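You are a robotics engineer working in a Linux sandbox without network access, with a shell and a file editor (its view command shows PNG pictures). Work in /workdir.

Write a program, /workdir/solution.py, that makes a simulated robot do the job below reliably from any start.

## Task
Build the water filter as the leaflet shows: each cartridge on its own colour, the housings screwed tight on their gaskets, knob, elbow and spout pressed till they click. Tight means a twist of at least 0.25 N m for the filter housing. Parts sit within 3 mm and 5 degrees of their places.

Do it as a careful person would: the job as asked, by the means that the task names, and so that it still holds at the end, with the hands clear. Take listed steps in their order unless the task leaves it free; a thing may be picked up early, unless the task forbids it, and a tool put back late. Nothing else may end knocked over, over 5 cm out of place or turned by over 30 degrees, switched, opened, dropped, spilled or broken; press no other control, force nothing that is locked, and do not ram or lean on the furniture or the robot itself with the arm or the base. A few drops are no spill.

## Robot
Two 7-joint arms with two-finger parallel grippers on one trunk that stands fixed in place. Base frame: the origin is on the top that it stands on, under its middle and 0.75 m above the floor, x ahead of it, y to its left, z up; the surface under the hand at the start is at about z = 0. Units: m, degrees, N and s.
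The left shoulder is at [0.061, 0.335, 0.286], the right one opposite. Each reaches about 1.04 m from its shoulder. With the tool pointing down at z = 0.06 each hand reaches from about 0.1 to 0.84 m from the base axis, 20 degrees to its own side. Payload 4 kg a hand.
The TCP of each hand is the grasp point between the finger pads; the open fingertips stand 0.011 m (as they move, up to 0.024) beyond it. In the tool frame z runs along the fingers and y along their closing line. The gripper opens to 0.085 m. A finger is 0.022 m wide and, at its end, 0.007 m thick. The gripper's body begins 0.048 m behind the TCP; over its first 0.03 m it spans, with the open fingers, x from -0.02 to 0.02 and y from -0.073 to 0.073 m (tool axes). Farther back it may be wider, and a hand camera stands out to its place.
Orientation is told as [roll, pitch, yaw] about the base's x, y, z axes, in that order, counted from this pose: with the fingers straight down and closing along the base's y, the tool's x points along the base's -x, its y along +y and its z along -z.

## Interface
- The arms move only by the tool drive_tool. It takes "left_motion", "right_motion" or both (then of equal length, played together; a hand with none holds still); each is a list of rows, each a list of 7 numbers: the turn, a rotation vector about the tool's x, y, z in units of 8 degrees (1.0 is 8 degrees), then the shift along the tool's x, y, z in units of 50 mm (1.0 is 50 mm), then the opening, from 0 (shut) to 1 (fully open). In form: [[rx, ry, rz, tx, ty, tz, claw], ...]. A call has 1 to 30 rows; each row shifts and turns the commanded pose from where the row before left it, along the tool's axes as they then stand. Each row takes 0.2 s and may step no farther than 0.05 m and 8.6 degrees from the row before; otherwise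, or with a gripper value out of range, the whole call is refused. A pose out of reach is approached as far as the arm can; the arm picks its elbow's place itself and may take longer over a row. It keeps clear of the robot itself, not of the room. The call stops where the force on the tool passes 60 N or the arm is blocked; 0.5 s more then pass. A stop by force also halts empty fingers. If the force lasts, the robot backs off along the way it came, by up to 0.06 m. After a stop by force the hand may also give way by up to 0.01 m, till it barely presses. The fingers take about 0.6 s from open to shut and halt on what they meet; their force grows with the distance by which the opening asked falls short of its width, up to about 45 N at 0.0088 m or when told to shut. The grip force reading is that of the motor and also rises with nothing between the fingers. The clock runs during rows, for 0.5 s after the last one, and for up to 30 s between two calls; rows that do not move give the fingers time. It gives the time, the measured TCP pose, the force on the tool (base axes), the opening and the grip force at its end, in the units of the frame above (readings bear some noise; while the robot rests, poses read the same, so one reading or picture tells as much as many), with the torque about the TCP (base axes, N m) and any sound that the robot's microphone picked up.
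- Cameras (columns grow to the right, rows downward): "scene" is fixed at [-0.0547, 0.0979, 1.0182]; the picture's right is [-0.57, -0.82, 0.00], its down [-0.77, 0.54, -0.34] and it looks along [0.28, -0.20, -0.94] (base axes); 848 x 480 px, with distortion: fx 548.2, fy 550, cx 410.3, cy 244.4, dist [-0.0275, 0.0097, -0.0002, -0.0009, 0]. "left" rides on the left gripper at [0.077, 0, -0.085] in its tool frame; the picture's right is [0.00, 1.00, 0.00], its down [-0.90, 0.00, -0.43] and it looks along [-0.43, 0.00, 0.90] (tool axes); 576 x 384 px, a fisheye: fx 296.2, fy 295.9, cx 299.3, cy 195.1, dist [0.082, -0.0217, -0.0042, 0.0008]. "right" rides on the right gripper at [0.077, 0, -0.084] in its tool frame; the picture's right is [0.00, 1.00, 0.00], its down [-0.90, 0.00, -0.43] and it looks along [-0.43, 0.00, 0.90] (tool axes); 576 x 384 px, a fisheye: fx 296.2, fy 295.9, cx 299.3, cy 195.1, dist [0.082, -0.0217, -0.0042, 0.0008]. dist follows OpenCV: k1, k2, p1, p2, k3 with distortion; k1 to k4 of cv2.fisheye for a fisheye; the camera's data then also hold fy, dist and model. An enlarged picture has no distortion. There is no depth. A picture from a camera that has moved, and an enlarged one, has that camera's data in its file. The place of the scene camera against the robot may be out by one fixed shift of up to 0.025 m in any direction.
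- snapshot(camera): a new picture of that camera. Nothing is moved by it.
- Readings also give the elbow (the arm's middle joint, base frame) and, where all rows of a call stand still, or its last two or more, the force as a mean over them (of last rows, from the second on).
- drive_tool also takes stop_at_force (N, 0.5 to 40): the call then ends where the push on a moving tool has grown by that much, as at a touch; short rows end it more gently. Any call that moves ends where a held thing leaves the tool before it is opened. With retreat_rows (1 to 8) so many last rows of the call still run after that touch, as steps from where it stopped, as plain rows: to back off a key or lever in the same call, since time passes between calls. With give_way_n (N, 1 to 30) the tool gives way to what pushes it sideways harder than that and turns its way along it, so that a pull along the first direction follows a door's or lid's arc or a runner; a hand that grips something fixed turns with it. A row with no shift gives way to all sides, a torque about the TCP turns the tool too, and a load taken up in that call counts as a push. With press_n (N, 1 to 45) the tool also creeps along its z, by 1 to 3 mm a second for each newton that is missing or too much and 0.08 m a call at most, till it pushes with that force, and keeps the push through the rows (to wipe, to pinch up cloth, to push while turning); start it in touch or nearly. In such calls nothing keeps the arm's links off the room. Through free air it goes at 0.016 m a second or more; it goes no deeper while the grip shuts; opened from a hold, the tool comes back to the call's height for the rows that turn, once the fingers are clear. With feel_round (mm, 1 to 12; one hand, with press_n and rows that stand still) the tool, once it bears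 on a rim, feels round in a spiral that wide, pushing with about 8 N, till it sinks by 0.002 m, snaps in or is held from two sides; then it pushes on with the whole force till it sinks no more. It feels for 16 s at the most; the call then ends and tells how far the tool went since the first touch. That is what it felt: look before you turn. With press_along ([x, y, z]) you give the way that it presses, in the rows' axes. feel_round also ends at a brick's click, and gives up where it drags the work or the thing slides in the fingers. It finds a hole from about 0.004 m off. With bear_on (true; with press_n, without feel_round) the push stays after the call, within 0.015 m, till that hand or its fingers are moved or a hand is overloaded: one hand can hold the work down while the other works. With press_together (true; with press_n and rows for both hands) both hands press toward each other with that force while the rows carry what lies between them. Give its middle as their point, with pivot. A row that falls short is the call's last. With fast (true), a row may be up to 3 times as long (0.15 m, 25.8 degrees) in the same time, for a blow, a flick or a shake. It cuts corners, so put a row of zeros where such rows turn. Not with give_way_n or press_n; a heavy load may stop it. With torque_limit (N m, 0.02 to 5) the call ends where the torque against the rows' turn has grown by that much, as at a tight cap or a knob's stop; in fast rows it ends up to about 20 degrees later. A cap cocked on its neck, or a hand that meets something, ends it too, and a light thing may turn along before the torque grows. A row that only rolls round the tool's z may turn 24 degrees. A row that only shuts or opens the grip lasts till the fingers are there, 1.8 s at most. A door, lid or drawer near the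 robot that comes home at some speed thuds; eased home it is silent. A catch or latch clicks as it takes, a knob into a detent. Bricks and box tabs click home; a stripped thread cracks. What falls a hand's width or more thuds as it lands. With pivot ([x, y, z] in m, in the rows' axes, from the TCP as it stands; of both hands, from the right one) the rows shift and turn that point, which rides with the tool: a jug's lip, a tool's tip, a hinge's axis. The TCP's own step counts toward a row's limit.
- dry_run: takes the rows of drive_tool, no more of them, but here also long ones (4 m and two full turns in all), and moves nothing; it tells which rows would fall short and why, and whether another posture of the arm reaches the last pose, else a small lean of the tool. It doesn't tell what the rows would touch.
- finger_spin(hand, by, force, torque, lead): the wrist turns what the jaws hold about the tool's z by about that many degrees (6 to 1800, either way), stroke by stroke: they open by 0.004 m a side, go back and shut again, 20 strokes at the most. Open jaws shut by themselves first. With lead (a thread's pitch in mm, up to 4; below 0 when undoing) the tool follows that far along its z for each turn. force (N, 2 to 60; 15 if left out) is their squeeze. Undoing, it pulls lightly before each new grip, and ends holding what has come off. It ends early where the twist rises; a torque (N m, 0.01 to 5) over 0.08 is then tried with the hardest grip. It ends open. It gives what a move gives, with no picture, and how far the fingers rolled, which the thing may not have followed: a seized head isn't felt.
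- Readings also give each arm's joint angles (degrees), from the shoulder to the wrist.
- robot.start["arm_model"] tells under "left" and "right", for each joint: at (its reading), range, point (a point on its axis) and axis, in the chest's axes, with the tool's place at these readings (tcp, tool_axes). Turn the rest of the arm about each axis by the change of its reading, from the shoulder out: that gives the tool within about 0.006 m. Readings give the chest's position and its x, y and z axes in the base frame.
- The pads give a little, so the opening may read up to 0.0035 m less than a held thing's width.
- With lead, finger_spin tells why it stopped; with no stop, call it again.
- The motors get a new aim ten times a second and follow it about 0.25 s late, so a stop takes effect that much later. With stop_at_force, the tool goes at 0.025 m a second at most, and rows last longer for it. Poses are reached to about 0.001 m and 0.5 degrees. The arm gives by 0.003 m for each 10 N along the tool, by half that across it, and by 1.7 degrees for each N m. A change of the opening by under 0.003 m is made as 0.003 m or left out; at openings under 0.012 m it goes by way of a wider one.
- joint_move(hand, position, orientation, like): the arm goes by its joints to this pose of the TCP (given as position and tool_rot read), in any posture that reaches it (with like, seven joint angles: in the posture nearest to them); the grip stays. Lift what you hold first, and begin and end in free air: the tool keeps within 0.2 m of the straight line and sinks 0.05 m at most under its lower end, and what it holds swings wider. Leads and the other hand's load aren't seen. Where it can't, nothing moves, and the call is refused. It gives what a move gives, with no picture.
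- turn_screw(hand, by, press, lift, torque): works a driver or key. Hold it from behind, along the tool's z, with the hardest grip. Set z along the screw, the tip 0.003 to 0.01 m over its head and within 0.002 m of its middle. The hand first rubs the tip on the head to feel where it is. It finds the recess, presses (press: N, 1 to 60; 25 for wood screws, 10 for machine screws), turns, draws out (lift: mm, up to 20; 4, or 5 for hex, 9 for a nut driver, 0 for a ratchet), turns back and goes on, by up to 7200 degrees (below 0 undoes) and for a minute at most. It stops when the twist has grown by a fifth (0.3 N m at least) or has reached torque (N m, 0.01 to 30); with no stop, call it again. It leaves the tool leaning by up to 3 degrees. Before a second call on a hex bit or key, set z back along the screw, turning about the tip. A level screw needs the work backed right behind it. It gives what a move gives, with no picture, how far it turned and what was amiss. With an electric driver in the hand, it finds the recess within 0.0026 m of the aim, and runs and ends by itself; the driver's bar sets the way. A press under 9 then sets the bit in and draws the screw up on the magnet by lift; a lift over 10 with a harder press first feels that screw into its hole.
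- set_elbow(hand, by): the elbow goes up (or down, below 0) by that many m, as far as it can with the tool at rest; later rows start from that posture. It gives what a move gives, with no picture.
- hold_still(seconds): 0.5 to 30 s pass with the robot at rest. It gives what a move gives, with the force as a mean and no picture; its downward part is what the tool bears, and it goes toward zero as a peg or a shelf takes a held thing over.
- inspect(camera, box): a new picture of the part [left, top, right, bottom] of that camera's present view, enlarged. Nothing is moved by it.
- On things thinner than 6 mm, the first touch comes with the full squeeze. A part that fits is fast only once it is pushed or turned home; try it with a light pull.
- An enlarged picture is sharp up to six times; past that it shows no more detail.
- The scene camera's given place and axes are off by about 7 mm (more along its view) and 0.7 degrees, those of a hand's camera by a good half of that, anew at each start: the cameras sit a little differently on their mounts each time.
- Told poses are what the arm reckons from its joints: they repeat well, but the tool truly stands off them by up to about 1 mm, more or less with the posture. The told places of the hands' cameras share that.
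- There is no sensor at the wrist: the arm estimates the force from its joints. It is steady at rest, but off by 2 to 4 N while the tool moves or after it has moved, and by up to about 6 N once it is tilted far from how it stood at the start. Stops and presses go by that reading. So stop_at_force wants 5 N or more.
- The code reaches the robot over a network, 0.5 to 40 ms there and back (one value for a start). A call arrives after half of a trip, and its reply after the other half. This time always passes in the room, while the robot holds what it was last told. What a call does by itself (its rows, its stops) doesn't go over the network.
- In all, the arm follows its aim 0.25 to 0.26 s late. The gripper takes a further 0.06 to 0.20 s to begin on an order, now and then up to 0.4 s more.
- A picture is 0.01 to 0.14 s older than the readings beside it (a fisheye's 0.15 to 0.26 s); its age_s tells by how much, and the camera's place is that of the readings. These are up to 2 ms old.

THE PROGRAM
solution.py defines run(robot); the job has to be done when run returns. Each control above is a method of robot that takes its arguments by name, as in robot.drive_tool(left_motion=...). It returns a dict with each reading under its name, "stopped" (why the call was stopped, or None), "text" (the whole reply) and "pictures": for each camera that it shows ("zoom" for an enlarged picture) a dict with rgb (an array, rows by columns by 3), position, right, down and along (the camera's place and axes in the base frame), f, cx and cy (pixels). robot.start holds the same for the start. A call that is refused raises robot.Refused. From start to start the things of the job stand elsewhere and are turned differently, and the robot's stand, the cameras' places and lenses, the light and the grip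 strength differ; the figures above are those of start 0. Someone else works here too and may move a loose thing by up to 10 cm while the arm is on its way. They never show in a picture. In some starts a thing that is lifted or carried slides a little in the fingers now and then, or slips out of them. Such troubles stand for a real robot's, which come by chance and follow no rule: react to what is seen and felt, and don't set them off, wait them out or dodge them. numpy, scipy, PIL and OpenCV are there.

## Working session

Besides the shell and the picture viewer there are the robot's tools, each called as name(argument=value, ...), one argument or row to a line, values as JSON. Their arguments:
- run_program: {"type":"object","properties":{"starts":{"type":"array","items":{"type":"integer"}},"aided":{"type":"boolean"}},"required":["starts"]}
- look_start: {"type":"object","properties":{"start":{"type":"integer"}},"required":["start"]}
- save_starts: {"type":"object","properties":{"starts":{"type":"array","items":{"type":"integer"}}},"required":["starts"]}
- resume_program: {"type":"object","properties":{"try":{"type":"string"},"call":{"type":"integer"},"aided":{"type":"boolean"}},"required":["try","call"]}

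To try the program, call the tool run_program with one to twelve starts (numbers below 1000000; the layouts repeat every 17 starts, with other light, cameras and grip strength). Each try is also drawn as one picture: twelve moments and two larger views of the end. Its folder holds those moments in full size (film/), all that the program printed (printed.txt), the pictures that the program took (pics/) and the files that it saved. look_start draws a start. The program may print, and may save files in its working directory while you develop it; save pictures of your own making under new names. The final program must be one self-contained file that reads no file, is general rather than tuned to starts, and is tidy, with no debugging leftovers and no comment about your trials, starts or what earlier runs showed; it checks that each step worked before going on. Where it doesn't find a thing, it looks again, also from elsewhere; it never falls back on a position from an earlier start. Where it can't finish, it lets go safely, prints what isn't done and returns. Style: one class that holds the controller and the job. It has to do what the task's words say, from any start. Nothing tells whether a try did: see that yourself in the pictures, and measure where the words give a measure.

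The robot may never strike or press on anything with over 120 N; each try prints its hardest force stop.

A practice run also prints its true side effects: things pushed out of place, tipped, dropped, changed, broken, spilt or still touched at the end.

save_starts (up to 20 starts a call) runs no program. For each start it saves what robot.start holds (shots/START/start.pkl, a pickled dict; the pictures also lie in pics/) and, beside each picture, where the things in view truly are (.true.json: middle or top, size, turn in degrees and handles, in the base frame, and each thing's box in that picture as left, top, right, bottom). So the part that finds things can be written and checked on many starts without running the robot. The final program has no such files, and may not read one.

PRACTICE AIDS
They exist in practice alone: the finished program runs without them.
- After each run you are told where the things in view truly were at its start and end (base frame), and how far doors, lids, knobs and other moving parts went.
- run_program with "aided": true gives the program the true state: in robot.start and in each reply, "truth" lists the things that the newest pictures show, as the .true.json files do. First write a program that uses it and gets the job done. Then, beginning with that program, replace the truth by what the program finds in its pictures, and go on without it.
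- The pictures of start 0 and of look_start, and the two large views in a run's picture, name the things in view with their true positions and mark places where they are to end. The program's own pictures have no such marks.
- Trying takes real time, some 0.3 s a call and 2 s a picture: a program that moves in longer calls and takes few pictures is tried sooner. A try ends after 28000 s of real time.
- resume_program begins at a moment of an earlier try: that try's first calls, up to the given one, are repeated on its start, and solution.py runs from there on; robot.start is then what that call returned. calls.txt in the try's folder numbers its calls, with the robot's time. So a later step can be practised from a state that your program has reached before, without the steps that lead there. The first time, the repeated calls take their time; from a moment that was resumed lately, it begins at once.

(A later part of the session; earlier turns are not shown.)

```bash
cd /workdir && cat src/a_geom.py src/d_space.py
```

```text
"""Builds the water filter of the leaflet with two arms and their hand cameras.

Things are found by matching wire models to the edges in enlarged pictures. Each grasp is planned
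for reach and clearance at both ends, and each part is measured in the fingers before it is fitted.
Poses are 4 x 4 matrices, lengths are in m and angles in degrees.
"""
from contextlib import suppress
from itertools import permutations, product
from types import SimpleNamespace as Record

import cv2
import numpy as np
from scipy.spatial import cKDTree
from scipy.spatial.transform import Rotation

inv, norm = np.linalg.inv, np.linalg.norm
X, Y, Z = np.eye(3)
HANDS = ("left", "right")


# ---------------------------------------------------------------- geometry

def shift(x=0.0, y=0.0, z=0.0):
    """Translations; the arguments may be arrays."""
    xyz = np.stack(np.broadcast_arrays(x, y, z), -1)
    pose = np.tile(np.eye(4), xyz.shape[:-1] + (1, 1))
    pose[..., :3, 3] = xyz
    return pose


def turn(axis, degrees):
    """Rotations about an axis; the angle may be an array."""
    vectors = np.radians(degrees)[..., None] * np.asarray(axis, float)
    pose = np.tile(np.eye(4), vectors.shape[:-1] + (1, 1))
    pose[..., :3, :3] = Rotation.from_rotvec(vectors.reshape(-1, 3)).as_matrix().reshape(vectors.shape + (3,))
    return pose


def frame(position, axes):
    pose = shift(*position)
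    pose[:3, :3] = axes
    return pose


def moved(pose, step):
    """The pose shifted by step[:3] and turned about its own origin by the rotation vector step[3:]."""
    return frame(pose[:3, 3] + step[:3], Rotation.from_rotvec(step[3:]).as_matrix() @ pose[:3, :3])


def apply(pose, points):
    return np.asarray(points, float) @ np.swapaxes(pose[..., :3, :3], -1, -2) + (
        pose[..., None, :3, 3] if np.ndim(points) > 1 else pose[..., :3, 3])


def rotation_between(a, b):
    """The rotation vector, in degrees and in a's axes, that turns a into b."""
    return Rotation.from_matrix(a[:3, :3].T @ b[:3, :3]).as_rotvec(degrees=True)


def distance(a, b):
    return norm(a[..., :3, 3] - b[..., :3, 3], axis=-1)


def lean(pose):
    """The angle between a pose's z axis and the vertical."""
    return np.degrees(np.arccos(np.clip(pose[..., 2, 2], -1, 1)))


def heading(vector):
    return np.degrees(np.arctan2(vector[..., 1], vector[..., 0]))


def raised(pose, level):
    return shift(z=np.maximum(level - pose[..., 2, 3], 0)) @ pose


def wrap(degrees):
    return (degrees + 180) % 360 - 180


DOWN = turn(Y, 180)


# ---------------------------------------------------------------- arm kinematics

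def arm_layout(model, chest):
    """Shoulder place, link lengths and joint senses, from the arm stretched out at zero angles."""
    pose, points, axes = chest, [], []
    for point, axis, at in zip(model["point"], model["axis"], model["at"]):
        points.append(apply(pose, point))
        axes.append(pose[:3, :3] @ axis)
        pose = pose @ shift(*point) @ turn(np.array(axis) / norm(axis), -at) @ inv(shift(*point))
    heights = [points[1][2], points[3][2], points[5][2], apply(pose, model["tcp"])[2]]
    return Record(shoulder=np.array([*points[0][:2], heights[0]]), links=np.diff(heights),
                  sense=np.sign([axis[2 - i % 2] for i, axis in enumerate(axes)]),
                  limits=np.array(model["range"], float))


def arm_forward(arm, joints):
    """The elbow, wrist and tool poses at these joint angles."""
    angles = np.moveaxis(np.asarray(joints) * arm.sense, -1, 0)
    elbow = shift(*arm.shoulder) @ turn(Z, angles[0]) @ turn(Y, angles[1]) @ shift(z=arm.links[0])
    wrist = elbow @ turn(Z, angles[2]) @ turn(Y, angles[3]) @ shift(z=arm.links[1])
    tool = wrist @ turn(Z, angles[4]) @ turn(Y, angles[5]) @ shift(z=arm.links[2]) @ turn(Z, angles[6] + 180)
    return elbow, wrist, tool


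def euler_angles(pose):
    """The turns about z, y and z again that make up a rotation."""
    return np.stack([heading(pose[..., :3, 2]), lean(pose), heading(pose[..., 2, :2] * [-1, 1])], -1)


def arm_inverse(arm, tool, swivel=0):
    """Joint angles for tool poses, with the elbow up or swung aside by swivel.

    Also tells by how many degrees they keep off limits and singularities.
    """
    upper, fore, hand = arm.links
    span = tool[..., :3, 3] - hand * tool[..., :3, 2] - arm.shoulder
    length, radius = norm(span, axis=-1), norm(span[..., :2], axis=-1)
    bend = np.arccos(np.clip((length ** 2 - upper ** 2 - fore ** 2) / (2 * upper * fore), -1, 1))
    lift = np.arctan2(radius, span[..., 2]) - np.arctan2(fore * np.sin(bend), upper + fore * np.cos(bend))
    bend, lift = np.degrees(bend), np.degrees(lift)
    upper_arm = turn(span / length[..., None], swivel) @ turn(Z, heading(span)) @ turn(Y, lift)
    shoulder = euler_angles(upper_arm)
    shoulder = np.where(abs(shoulder[..., 2:]) > 90, wrap(shoulder * [1, -1, 1] + [180, 0, 180]), shoulder)
    wrist = euler_angles(np.swapaxes(upper_arm @ turn(Y, bend), -1, -2) @ tool @ turn(Z, 180))
    joints = np.concatenate([shoulder, bend[..., None], wrist], -1) * arm.sense
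    room = np.minimum(joints - arm.limits[:, 0], arm.limits[:, 1] - joints) - [25, 0, 0, 0, 50, 0, 12]
    return joints, np.minimum(room.min(-1), np.minimum(bend - 20, wrist[..., 1] - 4))


def posture(arm, tools):
    """For coming down on tool poses: the cost of the best posture, infinite if there is none, and its swivel."""
    swivels, costs = np.array([0, 30, -30]), []
    for swivel in swivels:
        joints, room = arm_inverse(arm, np.array([raised(tools, level) for level in (0, 0.14, 0.28)]), swivel)
        cost = np.maximum(15 - room.min(0), 0) / 8 + 1.5 * (abs(joints[..., 6]).max(0) / 150) ** 4 + abs(swivel) / 25
        costs.append(np.where((room.min(0) > 0) & (np.ptp(joints, axis=0).max(-1) < 60), cost, np.inf))
    return np.min(costs, axis=0), swivels[np.argmin(costs, axis=0)]


def tuck(arm, joints, reach, level):
    """These joint angles, but with the hand pointing down at this reach from the shoulder."""
    near = arm_inverse(arm, shift(arm.shoulder[0] + reach, arm.shoulder[1], max(level, 0.6 - reach)) @ DOWN)[0]
    return np.where(np.arange(7) % 2, near, joints)


def fingertip(opening):
    """How far the fingertips stand beyond the TCP at this opening."""
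    return np.sqrt(0.0571 ** 2 - (opening / 2 - 0.0049) ** 2) - 0.0325


# ---------------------------------------------------------------- pictures

def make_view(picture, camera):
    """An enlarged (pinhole) picture. Its veil holds, for each pixel, the depth beyond which nothing shows."""
    rgb = picture["rgb"].astype(np.float32)
    log = np.log(cv2.GaussianBlur(rgb, (0, 0), 0.9) + 0.25 * rgb.mean() + 1)
    veil = np.pad(np.full(np.subtract(rgb.shape[:2], 6), 9, np.float32), 3)
    return Record(rgb=rgb, log=log, veil=veil, maps={}, camera=camera, f=picture["f"],
                  centre=np.array([picture["cx"], picture["cy"]]))


def hide_behind(view, pose, pieces):
    """Adds convex pieces to the view's veil, each hiding what lies beyond its top."""
    for piece in pieces:
        depth = apply(inv(view.camera) @ pose, piece)[:, 2]
        if depth.min() > 0.02:
            outline = cv2.convexHull(pixels(view, apply(pose, piece)).astype(np.int32))
            covered = cv2.fillConvexPoly(np.zeros(view.veil.shape, np.uint8), outline, 1) > 0
            top = depth[piece[:, 2] > piece[:, 2].max() - 0.004].max()
            view.veil[covered] = np.minimum(view.veil[covered], top + 0.002)


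def camera_pose(picture):
    axes = np.array([picture["right"], picture["down"], picture["along"]]).T
    return frame(picture["position"], Rotation.from_matrix(axes).as_matrix())


def pixels(view, points):
    local = apply(inv(view.camera), points)
    return view.centre + view.f * local[..., :2] / np.maximum(local[..., 2:], 1e-3)


def in_picture(view, points, beyond=0.0):
    return (abs(pixels(view, points) / len(view.veil) - 0.5) < 0.5 + beyond).all(-1)


def sample(image, at):
    at = at.astype(np.float32)
    return cv2.remap(image, at[..., 0], at[..., 1], cv2.INTER_LINEAR, borderMode=cv2.BORDER_REPLICATE)


def colour_at(view, points):
    """The median colour at some points, as two hues and a lightly weighted brightness."""
    red, green, blue = np.log(np.median(sample(view.rgb, pixels(view, points)[None])[0], axis=0) + 8)
    return np.array([red - green, blue - green, 0.3 * green])


# ---------------------------------------------------------------- the work space

CELL, GRID_CORNER, GRID_SIZE = 0.002, np.array([-0.5, -1.1]), (700, 900)
MARGINS, PENALTIES = (0, 0.003, 0.006, 0.012, 0.03), (np.inf, 25, 3, 1, 0.2)
TRAY_RIM, MAST = 0.012, (-0.05, 0, 0)
RESTS = {"left": shift(0.46, 0.42, 0.42) @ turn(Z, 190) @ DOWN, "right": shift(0.0, -0.63, 0.38) @ turn(Z, 80) @ DOWN}
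STATIONS = np.array([(0.30, -0.40, 0), (0.24, -0.58, 0), (0.28, 0.17, 0), (0.08, -0.58, 0), (0.34, -0.14, 0),
                     (0.45, -0.5, 0), (0.2, 0.0, 0), (0.36, 0.4, 0), (0.45, 0.1, 0), (0.28, -0.74, 0)])


def cells(points):
    index = np.clip((points[..., :2] - GRID_CORNER) / CELL + 0.5, 0, np.subtract(GRID_SIZE, 1)).astype(int)
    return index[..., 0], index[..., 1]


def surroundings(front, middle_y):
    """A height map of what is kept off: the camera pole, the wall, and the leaflet that leans back from x = front."""
    x, y = np.indices(GRID_SIZE) * CELL + GRID_CORNER[:, None, None]
    heights = np.where((x > front) & (abs(y - middle_y) < 0.31), 1.4 * (x - front), -1)
    heights[(x > 0.67) | (np.hypot(x, y) < 0.075)] = 1
    return heights.astype(np.float32)


def hand_cloud(width):
    """Points all over a hand, with its fingers both on a thing of this width and off it."""
    return np.vstack(gripper_pieces(min(width + FINGER_ROOM, FULL_OPENING)) + gripper_pieces(width)[:8])


def nearer_hand(place):
    return "left" if place[1] > -0.25 else "right"
```

```bash
cd /workdir && cat src/b_wire.py
```

```text
# ---------------------------------------------------------------- wire models
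# A model has one row per edge point: place, tangent, the normals of the two faces that meet there,
# and a radius. A row without faces always shows.
# A row with a radius stands for the outline of a rounded edge or tube about that place.

SHOWS = 0.2  # the least score of a thing that is looked at from near by
MODEL_ERROR = 0.0002
FINE = np.array([0.003, 0.003, 0.003, 5, 5, 5])  # how far a fit to the nearest edges can carry a pose
RANDOM = np.random.default_rng(0)


def wire(places, tangents, face_a, face_b, radius):
    rows = np.column_stack(np.broadcast_arrays(places, tangents, face_a, face_b))
    return np.vstack([np.column_stack([rows, np.full(len(rows), r)]) for r in np.unique([radius, -radius])])


def ring(z, radius, up=1, out=1, count=24, rounding=0.0):
    """A circle about z, between a flat face that looks up or down and a wall that looks out or in."""
    radial = turn(Z, np.arange(count) * 360 / count)[:, :3, 0]
    return wire(z * Z + radius * radial, np.cross(Z, radial), up * Z, out * radial, rounding)


def edge(a, b, face_a, face_b, count=8, rounding=0.0):
    a, way = np.array(a, float), np.subtract(b, a)
    return wire(a + np.outer(np.arange(0.5, count) / count, way), way / norm(way), face_a, face_b, rounding)


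def tube(a, b, radius, count=8):
    return edge(a, b, 0 * Z, 0 * Z, count, radius)


def rectangle(x, y, z, up=1, count=8, rounding=0.0):
    """The four level edges of a block with these half widths."""
    return np.vstack([placed(turn(Z, 90 * k), edge((a, -b, z), (a, b, z), up * Z, X, count, rounding))
                      for k, (a, b) in enumerate(2 * [(x, y), (y, x)])])


def placed(pose, *models):
    model = np.vstack(models)
    model[:, :3] = apply(pose, model[:, :3])
    model[:, 3:12] = (model[:, 3:12].reshape(-1, 3) @ pose[:3, :3].T).reshape(-1, 9)
    return model


def project(view, model, poses):
    """How a model's points show in a view, for poses in the camera's frame."""
    model, poses = model.astype(poses.dtype), poses.reshape(-1, 4, 4)
    back, origin = poses[:, :3, :3].transpose(0, 2, 1), poses[:, None, :3, 3]
    points, tangents = model[:, :3] @ back + origin, model[:, 3:6] @ back
    eye = -(origin @ poses[:, :3, :3])[:, 0]
    seen = np.zeros(points.shape[:2], bool)
    for normals in (model[:, 6:9], model[:, 9:12]):
        seen |= eye @ normals.T > (model[:, :3] * normals).sum(1)
    seen |= ~model[:, 6:12].any(1)
    rounded = model[:, 12] != 0
    if rounded.any():
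        side = np.cross(tangents[:, rounded], points[:, rounded])
        size = np.sqrt(np.maximum((side * side).sum(-1) - model[rounded, 12] ** 2, 1e-8))
        side *= (np.sign(model[rounded, 12]) / size)[..., None]
        points[:, rounded] += side * abs(model[rounded, 12:])
        side = side @ poses[:, :3, :3]
        seen[:, rounded] = np.minimum(*((side * model[rounded, k:k + 3]).sum(-1) for k in (6, 9))) > -0.05
    depth = np.maximum(points[..., 2], 0.01)
    flat = points[..., :2] / depth[..., None]
    at = flat * view.f + view.centre.astype(poses.dtype)
    height, width = view.rgb.shape[:2]
    cells = (np.clip(at[..., 1] + 0.5, 0, height - 1).astype(np.int32) * width
             + np.clip(at[..., 0] + 0.5, 0, width - 1).astype(np.int32))
    return Record(at=at, tangents=tangents[..., :2] - flat * tangents[..., 2:], depth=depth, cells=cells,
                  facing=seen, seen=seen & (depth < view.veil.take(cells)))


def nearest_edges(view, at, normals, span):
    """Along each normal, the offset in pixels of the best edge within span, and how distinct it is (0 to 1)."""
    steps = np.arange(-np.ceil(span) - 1.5, np.ceil(span) + 2, 0.5)
    lines = at[:, None] + steps[:, None] * normals[:, None]
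    aside = (normals[:, ::-1] * [1.5, -1.5])[:, None]
    profile = sum(sample(view.log, lines + k * aside) for k in (-1, 0, 1)) / 3
    slope = norm(profile[:, 2:] - profile[:, :-2], axis=2)
    before, peak, after, steps = slope[:, :-2], slope[:, 1:-1], slope[:, 2:], steps[2:-2]
    merit = (peak >= before) * (peak > after) * np.minimum(peak, 0.12) * np.exp(-(steps / span) ** 2)
    best = np.arange(len(at)), merit.argmax(1)
    bulge = np.minimum(before - 2 * peak + after, -1e-9)[best]
    offsets = steps[best[1]] + 0.25 * (before - after)[best] / bulge
    return offsets, (merit[best] > 0) * np.clip((peak[best] - 0.012) / 0.025, 0, 1)


def adjust(sights, place, sigma, spans):
    """Fits unknowns to the edges in pictures.

    sights lists pairs of view and model; place(unknowns) gives each model's pose in its camera's frame;
    sigma tells how far each unknown may stray from zero; spans are the search widths, round by round.
    """
    sigma = np.maximum(np.asarray(sigma, float), 1e-7)
    unknowns = np.zeros(len(sigma))
    for span in spans:
        poses = np.array([place(unknowns + step) for step in 1e-6 * np.eye(len(sigma) + 1, len(sigma), -1)])
        slopes, offsets, weights, widths = [], [], [], []
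        for index, (view, model) in enumerate(sights):
            shown = project(view, model, poses[:, index])
            use = np.flatnonzero(shown.seen[0])
            if len(use) < 8:
                continue
            at, tangents = shown.at[:, use], shown.tangents[0, use]
            normals = tangents[:, ::-1] * [1, -1] / (norm(tangents, axis=1, keepdims=True) + 1e-9)
            width = max(np.broadcast_to(span, len(sights))[index] * view.f / np.median(shown.depth[0, use]), 2.0)
            offset, weight = nearest_edges(view, at[0], normals, width)
            slopes.append(((at[1:] - at[0]) * normals).sum(-1).T / 1e-6)
            offsets.append(offset)
            weights.append(weight)
            widths.append(np.full(len(use), width))
        if not slopes:
            break
        slopes, offsets, weights, widths = map(np.concatenate, (slopes, offsets, weights, widths))
        step = np.zeros(len(sigma))
        for part in (1, 0.7, 0.5, 0.35, 0.25, 0.25):
            trust = weights / (1 + ((offsets - slopes @ step) / (part * widths)) ** 2) ** 2 / (0.4 * widths) ** 2
            step = np.linalg.solve(slopes.T @ (trust[:, None] * slopes) + np.diag(sigma ** -2),
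                                   slopes.T @ (trust * offsets) - unknowns / sigma ** 2)
        unknowns += step
    return unknowns


def edge_map(view, reach):
    """For twelve directions, how much more than its surroundings each pixel lies near an edge that runs so."""
    if "gaps" not in view.maps:
        dx, dy = (cv2.Sobel(view.log, cv2.CV_32F, k, 1 - k, scale=125) for k in (1, 0))
        along = np.degrees(np.arctan2(2 * (dx * dy).sum(2), (dx * dx - dy * dy).sum(2))) / 2 + 90
        on_edge = cv2.Canny(dx.astype(np.int16), dy.astype(np.int16), 22, 40, L2gradient=True) > 0
        view.maps["gaps"] = [cv2.distanceTransform(np.uint8(~(on_edge & (abs(wrap(2 * (along - angle))) < 34))),
                                                   cv2.DIST_L2, 3) for angle in np.arange(7.5, 180, 15)]
    if reach not in view.maps:
        near = [np.maximum(1 - (gap / reach) ** 2, 0) for gap in view.maps["gaps"]]
        view.maps[reach] = np.array([layer - cv2.blur(layer, (6 * reach + 25,) * 2) for layer in near])
    return view.maps[reach]


def bare_room(view):
    """For each pixel, how many pixels away the nearest marked edge or the picture's border is."""
    smooth = cv2.GaussianBlur(view.log, (0, 0), 1)
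    slope = norm([cv2.Sobel(smooth, cv2.CV_32F, k, 1 - k, scale=1 / 8) for k in (1, 0)], axis=0).max(2)
    return cv2.distanceTransform(np.uint8((slope < 0.035) & (view.veil > 1)), cv2.DIST_L2, 5)


def match(views, model, poses, slack, gain=None, share=0.8):
    """For many poses, the mean gain of the model's points: by default, for lying within slack of an edge.

    Where less than this share of the points is in sight, the rest of the share counts as missed.
    """
    poses = poses.reshape(-1, 4, 4)
    middles = apply(poses, model[:, :3].mean(0))
    hits, count, whole = np.zeros((3, len(poses)))
    for view in views:
        inside = np.flatnonzero(in_picture(view, middles, 0.1))
        if not len(inside):
            continue
        reach = int(np.clip(slack * view.f / np.median(norm(middles[inside] - view.camera[:3, 3], axis=1)), 2, 30))
        for batch in np.array_split(inside, 1 + len(inside) * len(model) // 50000):
            shown = project(view, model, (inv(view.camera) @ poses[batch]).astype(np.float32))
            if gain:
                gains = gain(view, shown)
            else:
                way = np.arctan2(shown.tangents[..., 1], shown.tangents[..., 0]) * (12 / np.pi) + 24
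                gains = edge_map(view, reach).take(way.astype(np.int32) % 12 * view.veil.size + shown.cells)
            hits[batch] += (shown.seen * gains).sum(1)
            count[batch] += shown.seen.sum(1)
            whole[batch] = np.maximum(whole[batch], shown.facing.sum(1))
    return hits / np.maximum(count, share * whole + 0.01)


def contrast(weights, need, *pairs, leans=(0, 180)):
    """A test that a mix of log red, green and blue is higher by need on one model than on its partner.

    Poses that lean otherwise than given pass untested.
    """
    model = np.vstack([pair[side] for side in (0, 1) for pair in pairs])

    def gain(view, shown):
        if weights not in view.maps:
            view.maps[weights] = view.log @ np.float32(weights)
        inner, outer = np.split(view.maps[weights].take(shown.cells), 2, axis=1)
        shown.seen, shown.facing = (np.logical_and(*np.split(mask, 2, axis=1)) for mask in (shown.seen, shown.facing))
        return np.clip((inner - outer) / need, -0.5, 1)

    def test(views, poses):
        poses = poses.reshape(-1, 4, 4)
        scores, due = np.ones(len(poses)), (lean(poses) >= leans[0]) & (lean(poses) <= leans[1])
        scores[due] = match(views, model, poses[due], 0, gain)
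        return scores

    return test


def edged(model):
    """A test that edges run along this model."""
    return lambda views, poses: match(views, model, poses, 0.004) / 0.45


def outline(kind, pose=None):
    """A part's wire model. Its stem is left out where it stands upright, and so in a holder or port."""
    return kind.wires if pose is not None and lean(pose) < 30 else np.vstack([kind.wires, *kind.stem])


def play(kind, pose):
    """How far a resting part may be off in height and in its two tilts."""
    return np.array(kind.play if lean(pose) < 30 else (0.002, 2, 2))


def likeness(views, kind, pose):
    """How well the pictures show the part at this pose."""
    painted = np.prod([np.clip(1.3 * test(views, pose)[0], 0, 1) for test in kind.contrasts])
    return match(views, outline(kind, pose), pose, 0.002)[0] * painted


def refine(views, model, pose, sigma, span, pivot=None):
    """The pose, fitted to the edges. It may stray by sigma: three lengths, and three angles about the pivot.

    How large a small thing looks tells little of its distance, so each view has a scale of its own.
    """
    centre = model[:, :3].mean(0)
    pivot = shift(*(centre if pivot is None else pivot))

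    def pose_at(step):
        return moved(pose @ pivot, step[:6]) @ inv(pivot)

    def place(step):
        seen = inv([view.camera for view in views]) @ pose_at(step)
        return shift(*(step[6:] * apply(seen, centre).T)) @ seen

    scales = [MODEL_ERROR / norm(model[:, :3].std(0))] * len(views)
    return pose_at(adjust([(view, model) for view in views], place, [*sigma[:3], *np.radians(sigma[3:]), *scales],
                          np.geomspace(span, 0.0005, 7)))


def scatter(poses, spread, pivot, count=4000):
    """Poses strewn at random round the given ones: shifted, and turned about the pivot, by up to spread."""
    poses, steps = RANDOM.choice(poses, count), RANDOM.uniform(-1, 1, (count, 6)) * spread
    centres = apply(poses, pivot)
    return shift(*(centres + steps[:, :3]).T) @ turn(steps[:, 3:], 1) @ shift(*-centres.T) @ poses


def best_fit(views, model, guesses, pivot=None):
    """The score and pose of the best fit. A guess is some poses and how far off they may be; earlier ones go first."""
    best, need = (0, None), SHOWS
    for poses, spread in guesses if len(model) > 8 else ():
        poses, wide = poses.reshape(-1, 4, 4), spread * (spread > FINE)
        for part, slack in ((1, 0.003), (0.3, 0.002), (0.1, 0.0012)) if wide.any() else [(0, 0.002)]:
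            if part:
                poses = np.vstack([poses, scatter(poses, part * wide, model[:, :3].mean(0) if pivot is None else pivot)])
            poses = poses[np.argsort(-match(views, model, poses, slack, share=0.3))[:40]]
        pose = refine(views, model, poses[0], np.minimum(spread, FINE), 0.002, pivot)
        score = match(views, model, pose, 0.001, share=0.3)[0]
        if score > need:
            best = score, pose
        need = max(best[0], SHOWS) + 0.08
    return best


def search(views, kind, poses):
    """The distinct likely poses of a part, starting from a grid of poses, as (score, pose) with the best first."""
    model, sigma = outline(kind, poses[0]), (0.01, 0.01, *play(kind, poses[0]) * [1.5, 0.25, 0.25], 10)
    for test in kind.contrasts:
        poses = poses[test(views, poses) > 0.3]
    for every, keep in ((7, 20000), (1, 1500)):
        poses = poses[np.argsort(-match(views, model[::every], poses, kind.step))[:keep]]
    found = []
    while len(poses) and len(found) < 14:
        pose = refine(views, model, poses[0], sigma, 1.2 * kind.step)
        found.append((likeness(views, kind, pose), pose))
        alike = poses[:, :3, 2 if kind.round else 1] @ poses[0, :3, 2 if kind.round else 1] > 0.8
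        poses = poses[~(alike & (distance(poses, poses[0]) < 0.02))]
    return sorted(found, key=lambda entry: -entry[0])
```

```bash
cd /workdir && cat src/c_parts.py; cat dev/mk.sh; cat dev/lg.sh
```

```text
# ---------------------------------------------------------------- the parts and the gripper
# A part's frame has its origin under its foot and z along its axis. Nose and nozzle point along y.

NECKS = [shift(x, -0.028) for x in (-0.088, 0.0, 0.088)]
INLET, STEM, OUTLET = shift(-0.110, 0.042), shift(0.044, 0.042), shift(0.110, 0.042)
TRAY_FLOOR, DECK, RIM = 0.004, 0.030, 0.046
THREAD_START, PITCH = 0.042, 0.003
STROKE, TIGHT = 120, 0.45  # degrees and N m, for screwing
FULL_OPENING, FINGER_ROOM = 0.085, 0.014
CAMERA = (0.077, 0, -0.085)  # in the tool frame


def lattice(low, high, step=0.003):
    axes = [np.linspace(a, b, 1 + int(np.ceil(abs(b - a) / step))) for a, b in zip(low, high)]
    return np.stack(np.meshgrid(*axes), -1).reshape(-1, 3)


def rod(radius, low, high, step=0.003):
    points = lattice((-radius, -radius, low), (radius, radius, high), step)
    points[:, :2] *= radius / np.maximum(norm(points[:, :2], axis=1, keepdims=True), radius)
    return points


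def gripper_pieces(opening):
    """The hand as convex clouds of points, in the tool frame: four for each finger, then its body."""
    inner, tip = opening / 2, fingertip(opening)
    swing = np.degrees(np.arctan2(inner - 0.0049, tip + 0.0325))
    knuckle = apply(shift(y=0.0306, z=-0.083) @ turn(X, 41.2 - swing), (0, 0.0315, -0.0041))
    link = np.linspace(knuckle, (0, inner + 0.0257, tip - 0.051), 6)[:, None]
    finger = [lattice((-0.011, inner, tip - 0.005), (0.011, inner + 0.007, tip), 0.008),
              lattice((-0.011, inner, tip - 0.038), (0.011, inner + 0.013, tip - 0.005), 0.012),
              lattice((-0.018, inner + 0.006, tip - 0.055), (0.018, inner + 0.026, tip - 0.042), 0.014),
              (link + lattice((-0.014, -0.007, 0), (0.014, 0.007, 0.005), 0.014)).reshape(-1, 3)]
    body = [lattice((-0.021, -0.045, -0.095), (0.021, 0.045, -0.049), 0.012),
            lattice((0.035, -0.018, -0.125), (0.103, 0.018, -0.08), 0.015),
            lattice((0.04, -0.05, -0.19), (0.095, 0.05, -0.135), 0.03),
            rod(0.04, -0.15, -0.08, 0.018), rod(0.05, -0.33, -0.15, 0.03)]
    return finger + [piece * [1, -1, 1] for piece in finger] + body


def grasps(width, lows, pitches, spins, offset=0.0, dip=None):
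    """Styles of grasp, each a row of tool poses in a part's frame. The pads end at the height low.

    A round part may be put down in another spin than it was taken in; for others each spin is a style of its own.
    A dip makes them grasps for a fallen part: the pads then reach only so far past its axis.
    """
    styles = []
    for low, pitch, row in product(lows, pitches, [spins] if spins is ROUND else spins[:, None]):
        sin, cos = abs(np.sin(np.radians(pitch))), np.cos(np.radians(pitch))
        back = np.sign(pitch) * (0.008 * sin + 0.011 * abs(cos) - dip) if dip else 0
        poses = (shift(y=offset, z=low + 0.008 * cos + 0.011 * sin) @ turn(Z, row) @ shift(x=back) @ turn(Y, pitch)
                 @ DOWN @ shift(z=0.008 - fingertip(width)))
        styles.append(Record(width=width, poses=poses, drawback=0.5 if dip else 0))
    return styles


def finger_wires():
    """The edges of the fully open finger pads that a hand's own camera sees."""
    lines = [((0.011, 0.049, -0.025), (0.011, 0.049, 0.006)), ((0.011, 0.0439, -0.025), (0.011, 0.0439, 0.006)),
             ((-0.011, 0.0425, -0.02), (-0.011, 0.0425, 0.006)), ((-0.006, 0.0425, 0.0111), (0.006, 0.0425, 0.0111)),
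             ((0.011, 0.0444, -0.0264), (0.011, 0.0485, -0.0264)), ((0.0098, 0.044, 0.00926), (0.0098, 0.048, 0.00926))]
    pad = np.vstack([edge(a, b, X, X, 12) for a, b in lines])
    return [placed(np.diag([1, -1, 1, 1]), pad), pad]


def base_wires():
    necks = [placed(neck, ring(0.045, 0.0186, out=-1), ring(0.0462, 0.0233, count=12), ring(0.0488, 0.0051, count=8))
             for neck in NECKS]
    return np.vstack([*necks, rectangle(0.136, 0.061, 0.026, 1, 20, 0.004), rectangle(0.136, 0.061, 0.007, -1, 20, 0.004),
                      placed(INLET, ring(0.046, 0.0119, count=16)), placed(STEM, ring(0.043, 0.0103, count=8)),
                      placed(OUTLET, ring(0.0485, 0.013, count=8), ring(0.0467, 0.0073, count=8))])


def elbow_wires():
    corner = edge((0.0066, 0.0066, 0.0202), (0.0066, 0.0066, 0.0364), X, Y, 6, 0.002)
    nose = placed(shift(z=0.0291) @ turn(X, -90), tube((0, 0, 0.010), (0, 0, 0.021), 0.0073, 6),
                  ring(0.0214, 0.0073, count=16), ring(0.0253, 0.0052, count=12))
    return np.vstack([nose, *(placed(turn(Z, 90 * k), corner) for k in range(4)),
                      rectangle(0.0066, 0.0066, 0.0364, 1, 6, 0.002), rectangle(0.0066, 0.0066, 0.0202, -1, 6, 0.002)])


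def gooseneck_wires():
    bends = apply(shift(y=0.025, z=0.1105) @ turn(X, np.arange(0, -181, -30)), (0, -0.025, 0))
    return np.vstack([tube(a, b, 0.004, 3) for a, b in zip(bends, [*bends[1:], (0, 0.05, 0.099)])])


def spout_wires():
    return np.vstack([ring(0.0195, 0.0092, up=-1, count=16), tube((0, 0, 0.021), (0, 0, 0.047), 0.0091, 7),
                      ring(0.0496, 0.0091, up=0, count=20), ring(0.052, 0.008, out=0, count=16),
                      tube((0, 0, 0.054), (0, 0, 0.1105), 0.004, 12), gooseneck_wires()])


def housing_wires():
    return np.vstack([ring(0, 0.029, up=-1), ring(0, 0.0245, -1, 0), ring(0.016, 0.029, up=0, count=12),
                      ring(0.016, 0.0264, up=0, count=12), tube((0, 0, 0.018), (0, 0, 0.072), 0.028, 10),
                      ring(0.0927, 0.0282, up=0), ring(0.097, 0.0282), ring(0.1, 0.0252, out=0)])


def lying(height, *turns):
    return [shift(z=height) @ turn(axis, angle) for axis, angle in turns]


def part(name, wires, pieces, rests, styles=(), crown=None, **traits):
    """A kind of part. Its crown, if it has one, had better not hide its foot from the camera of the hand that holds it.

    The first usual of its rests are how it is laid out; if it is propped, the first one needs a holder or rack.
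    It is searched for on a grid of this step, is taken for found above the score sure, and upright it may stray
    by play in height and tilt. The open fingers leave room and come and go lengthwise by standoff; the shut ones
    are asked to squeeze. Hover, mouth and home are heights of its foot over its seat: where it is lined up, where
    it enters and where it ends.
    """
    points = np.vstack(pieces)
    in_hand = [apply(inv(style.poses[0]), points) for style in styles]
    styles = [style for style, held in zip(styles, in_hand) if held[abs(held[:, 0]) < 0.024, 2].min() > -0.045]
    poses, widths, drawbacks = (np.array([getattr(style, key) for style in styles], float)
                                for key in ("poses", "width", "drawback"))
    if crown is not None:
        drawbacks += [9 * (norm(np.cross(crown, eye / norm(eye)), axis=1).min() < 0.003)
                      for eye in apply(poses[:, 0], CAMERA)]
    defaults = dict(count=1, round=True, stem=[], contrasts=[], usual=1, propped=False, step=0.004,
                    play=(0.002, 0.5, 0.5), room=FINGER_ROOM, standoff=0, squeeze=0, hover=0.08, mouth=RIM, home=DECK,
                    snaps=False)
    return Record(name=name, wires=wires, pieces=pieces, rests=rests, grasps=poses, widths=widths, drawbacks=drawbacks,
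                  top=points[:, 2].max(), radius=norm(points - (points.min(0) + points.max(0)) / 2, axis=1).max(),
                  **{**defaults, **traits})


ROUND, ACROSS, ALONG = np.arange(0, 360, 10), np.array([90, 270]), np.array([0, 180])
SLANTS = np.array([pitch for pitch in range(-144, 145, 6) if abs(pitch) > 20])
UPRIGHT = shift()
LIGHT, DARK, RED, BLUE = (0.3, 0.4, 0.3), (-0.3, -0.4, -0.3), (1, -1, 0), (-1, 0, 1)
FINGERS = finger_wires()
BASE = part(
    "base", base_wires(), rests=[UPRIGHT], round=False, step=0.008, sure=0.4, play=(0.001, 0.15, 0.15),
    contrasts=[contrast(DARK, 0.4, *((placed(neck, ring(0.04, 0.009, count=2)), placed(neck, ring(DECK, 0.04, count=2)))
                                     for neck in NECKS)),
               contrast(BLUE, 0.3, [placed(INLET, ring(RIM, r, count=4)) for r in (0.0095, 0.022)])],
    pieces=[lattice((-0.14, -0.065, 0), (0.14, 0.065, DECK)), apply(STEM, rod(0.0105, DECK, 0.056)),
            *(apply(neck, rod(0.024, DECK, 0.05)) for neck in NECKS),
            *(apply(neck @ turn(Z, way), lattice((0.01, -0.006, 0.042), (0.0225, 0.006, RIM), 0.02))
              for neck in NECKS for way in range(0, 360, 30)),
            *(apply(port, rod(0.0135, DECK, 0.05)) for port in (INLET, OUTLET))])
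ELBOW = part(
    "elbow", elbow_wires(), stem=[tube((0, 0, 0.003), (0, 0, 0.011), 0.0057, 5), ring(0.0024, 0.0057, -1, count=20)],
    rests=[UPRIGHT, *lying(0.009, (Y, 90), (Y, -90), (X, 90)), *lying(0.038, (Y, 180))], round=False, sure=0.33,
    contrasts=[contrast(BLUE, 0.3, [tube((0, -0.005, 0.029), (0, 0.019, 0.029), r, 2) for r in (0.003, 0.018)])],
    pieces=[rod(0.006, 0, 0.018), lattice((-0.009, -0.009, 0.018), (0.009, 0.026, 0.038))],
    styles=[*grasps(0.018, [0.021], np.arange(-54, 55, 3), ACROSS),
            *grasps(0.0346, [0.021], np.arange(-54, 55, 3), ALONG, offset=0.0083),
            *grasps(0.018, [0.019], SLANTS, ACROSS, dip=0.007),
            *grasps(0.0346, [0.018], SLANTS, ALONG, offset=0.0083, dip=0.008)],
    crown=rod(0.009, 0.038, 0.038), propped=True, play=(0.0002, 0.5, 0.5), hover=0.075, snaps=True)
KNOB = part(
    "knob", np.vstack([ring(0.0205, 0.0119, rounding=0.001), ring(0, 0.013, up=-1),
                       tube((0, 0, 0.002), (0, 0, 0.018), 0.013, 5)]),
    rests=[UPRIGHT, *lying(0.013, (Y, 90))], sure=0.4,
    contrasts=[contrast(DARK, 0.3, [ring(0.011, r, 0, 0, 6) for r in (0.007, 0.024)])],
    pieces=[rod(0.013, 0, 0.022)],
    styles=[*grasps(0.026, [0.008], np.arange(-54, 55, 6), ROUND), *grasps(0.026, [0.001], SLANTS, ROUND, dip=0.007)],
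    hover=0.085, mouth=0.056, home=0.042, snaps=True)
GASKET = part(
    "gasket", np.vstack([ring(0.0015 + up * 0.0013, 0.0264 + out * 0.0019, up, out, 36, 0.0002)
                         for up in (1, -1) for out in (1, -1)]),
    count=3, rests=[shift(z=0.008), UPRIGHT], propped=True, sure=0.3, play=(0.002, 5, 5),
    contrasts=[contrast(RED, 0.25, [ring(0.002, r, 0, 0, 8) for r in (0.0264, 0.035)])],
    pieces=[rod(0.0285, 0, 0.003)], room=0.0065, squeeze=0.0035,
    styles=[Record(width=0.0065, poses=turn(Z, ROUND) @ shift(y=0.0252, z=0.0246) @ DOWN, drawback=0)])
CARTRIDGE = part(
    "cartridge", np.vstack([ring(0.085, 0.0181), ring(0.085, 0.0066, out=0, count=12), ring(0.077, 0.0181, up=0),
                            ring(0, 0.0181, up=-1), ring(0.0075, 0.0181, up=0, count=12),
                            tube((0, 0, 0.008), (0, 0, 0.077), 0.0178)]),
    count=3, rests=[UPRIGHT, *lying(0.0175, (Y, 90))], sure=0.45,
    pieces=[rod(0.0175, 0, 0.05), rod(0.0175, 0.05, 0.085)],
    styles=[*grasps(0.035, [0.052], np.arange(-56, 57, 8), ROUND), *grasps(0.035, [0.048], SLANTS, ROUND, dip=0.005)],
    mouth=0.049)
HOUSING = part(
    "housing", housing_wires(), count=3, rests=[UPRIGHT, *lying(0.028, (Y, 90))], usual=2, step=0.005, sure=0.3,
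    contrasts=[contrast(LIGHT, 0.2, [ring(0.1, r, out=0, count=8) for r in (0.019, 0.036)], leans=(0, 45)),
               contrast(LIGHT, 0.2, [ring(z, 0.028, 0, count=9) for z in (0.009, 0.03)], leans=(45, 180)),
               contrast(BLUE, 0.1, [tube((0, 0, 0.015), (0, 0, 0.07), r, 3) for r in (0.017, 0.038)], leans=(45, 180))],
    pieces=[rod(0.029, 0, 0.06), rod(0.0285, 0.06, 0.1)],
    styles=[*grasps(0.0553, [0.07, 0.052, 0.03], np.arange(-136, 137, 8), ROUND)], hover=0.135, home=0.033)
SPOUT = part(
    "spout", spout_wires(), stem=[tube((0, 0, 0.002), (0, 0, 0.012), 0.0065, 4), ring(0.0008, 0.0065, -1, count=20)],
    rests=[turn(X, -3), *(shift(z=0.011) @ turn(Y, 92.4 * side) @ turn(Z, -3.3 * side) for side in (1, -1))],
    round=False, step=0.005, sure=0.28, contrasts=[edged(gooseneck_wires()[::2])],
    pieces=[rod(0.0095, 0, 0.05), rod(0.0045, 0.05, 0.11), lattice((-0.0045, -0.0045, 0.1), (0.0045, 0.0545, 0.14))],
    styles=[*grasps(0.009, [0.072], np.arange(-48, 49, 3), ACROSS, offset=0.004),
            *grasps(0.009, [0.056, 0.07], SLANTS[abs(SLANTS) > 35], ALONG, dip=0.0055)],
    crown=lattice((0, 0.01, 0.095), (0, 0.055, 0.14)), propped=True, play=(0.0005, 0.3, 0.3), standoff=0.035,
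    mouth=0.049, snaps=True)
PARTS = (HOUSING, GASKET, CARTRIDGE, KNOB, ELBOW, SPOUT)
HOLDER = part("holder", np.vstack([ring(0.0167, 0.011), ring(0.0167, 0.007, out=0), ring(0, 0.011, up=-1)]),
              pieces=[rod(0.011, 0, 0.017)], rests=[UPRIGHT], play=(0.0005, 0.3, 0.3))
COLUMN = Record(name="column", pieces=[rod(0.052, z, z + 0.04, 0.004) for z in np.arange(0, 0.35, 0.04)])


def body(kind, pose):
    return apply(pose, np.vstack(kind.pieces))


def middle(kind, pose):
    corners = np.vstack([(piece.min(0), piece.max(0)) for piece in kind.pieces])
    return apply(pose, (corners.min(0) + corners.max(0)) / 2)


def lifts(kind):
    """A part's poses in its socket, from all the way in to just outside."""
    return shift(z=np.arange(kind.home, kind.mouth + 0.004, 0.002))


def clashes(kind, pose, things):
    """Whether the part would reach well into one of the things."""
    core = apply(pose, np.vstack([(piece[::7] + piece.mean(0)) / 2 for piece in kind.pieces]))
    for thing in things:
        apart = norm(middle(thing.kind, thing.pose) - middle(kind, pose))
        if apart < 0.25 and cKDTree(core).query(body(thing.kind, thing.pose))[0].min() < 0.003:
            if thing.kind is not HOLDER and not (kind is GASKET and thing.kind.name == "base"):
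                return True
        if apart < 0.015 and thing.kind is kind:
            return True
    return False


def rest_poses(kind, rests, places, step):
    """The part in each of these ways of resting, with its middle over each place and turned all ways."""
    poses = []
    for rest in rests:
        centred = shift(*-middle(kind, rest)[:2]) @ rest
        size = norm(apply(centred, kind.wires[:, :3])[:, :2], axis=1).max()
        count = 1 if kind.round and lean(rest) % 180 == 0 else 8 + int(4.5 * size / step)
        poses.append(shift(*places.T)[:, None] @ (turn(Z, np.arange(count) * 360 / count) @ centred))
    return np.concatenate([batch.reshape(-1, 4, 4) for batch in poses])


def new_thing(kind, pose):
    """A thing on the table. Its grip is its pose in the hand that holds it, its seat its pose on the base."""
    return Record(kind=kind, pose=pose, origin=pose, hand=None, width=None, grip=None, seat=None, colour=None,
                  fast=False, goes=0)
#!/bin/bash
# dev/mk.sh final | [DROP="dict(elbow=1)"] [SEED=n] [FROM="run time"] [NSTEPS=n] dev/mk.sh [only kinds...]
cd /workdir
if [ "$1" = final ]; then cat src/[a-e]_*.py > solution.py; else (cat src/[a-e]_*.py dev/debug.py; echo "ONLY='$*'.split(); DROP=${DROP:-dict()}; SEED=${SEED:-0}; NSTEPS=${NSTEPS:-99}; TROUBLED=${TROUBLED:-0}; SKEW=${SKEW:-0}"
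python3 - $FROM <<'P'
import sys,pickle,base64
if len(sys.argv)<3: print('STATE=None')
else:
    S=pickle.load(open(f'runs/{sys.argv[1]}/states.pkl','rb')); t=min(S,key=lambda t:abs(t-float(sys.argv[2])))
    print('STATE=%r'%base64.b64encode(S[t]))
    L=[l.split() for l in open(f'runs/{sys.argv[1]}/calls.txt') if l[0].isdigit()]
    print('state at',t,'calls',[l for l in L if abs(float(l[1])-t)<.3],file=sys.stderr)
P
) > solution.py; fi
python3 -c "import runpy,os;os.chdir('/tmp');runpy.run_path('/workdir/solution.py')"
#!/bin/bash
# dev/lg.sh RUN [from-regex] : compact log
grep -v "      \. " /workdir/runs/$1/log.txt | awk -v p="${2:-.}" '$0~p{f=1} f' | cut -c1-170
```

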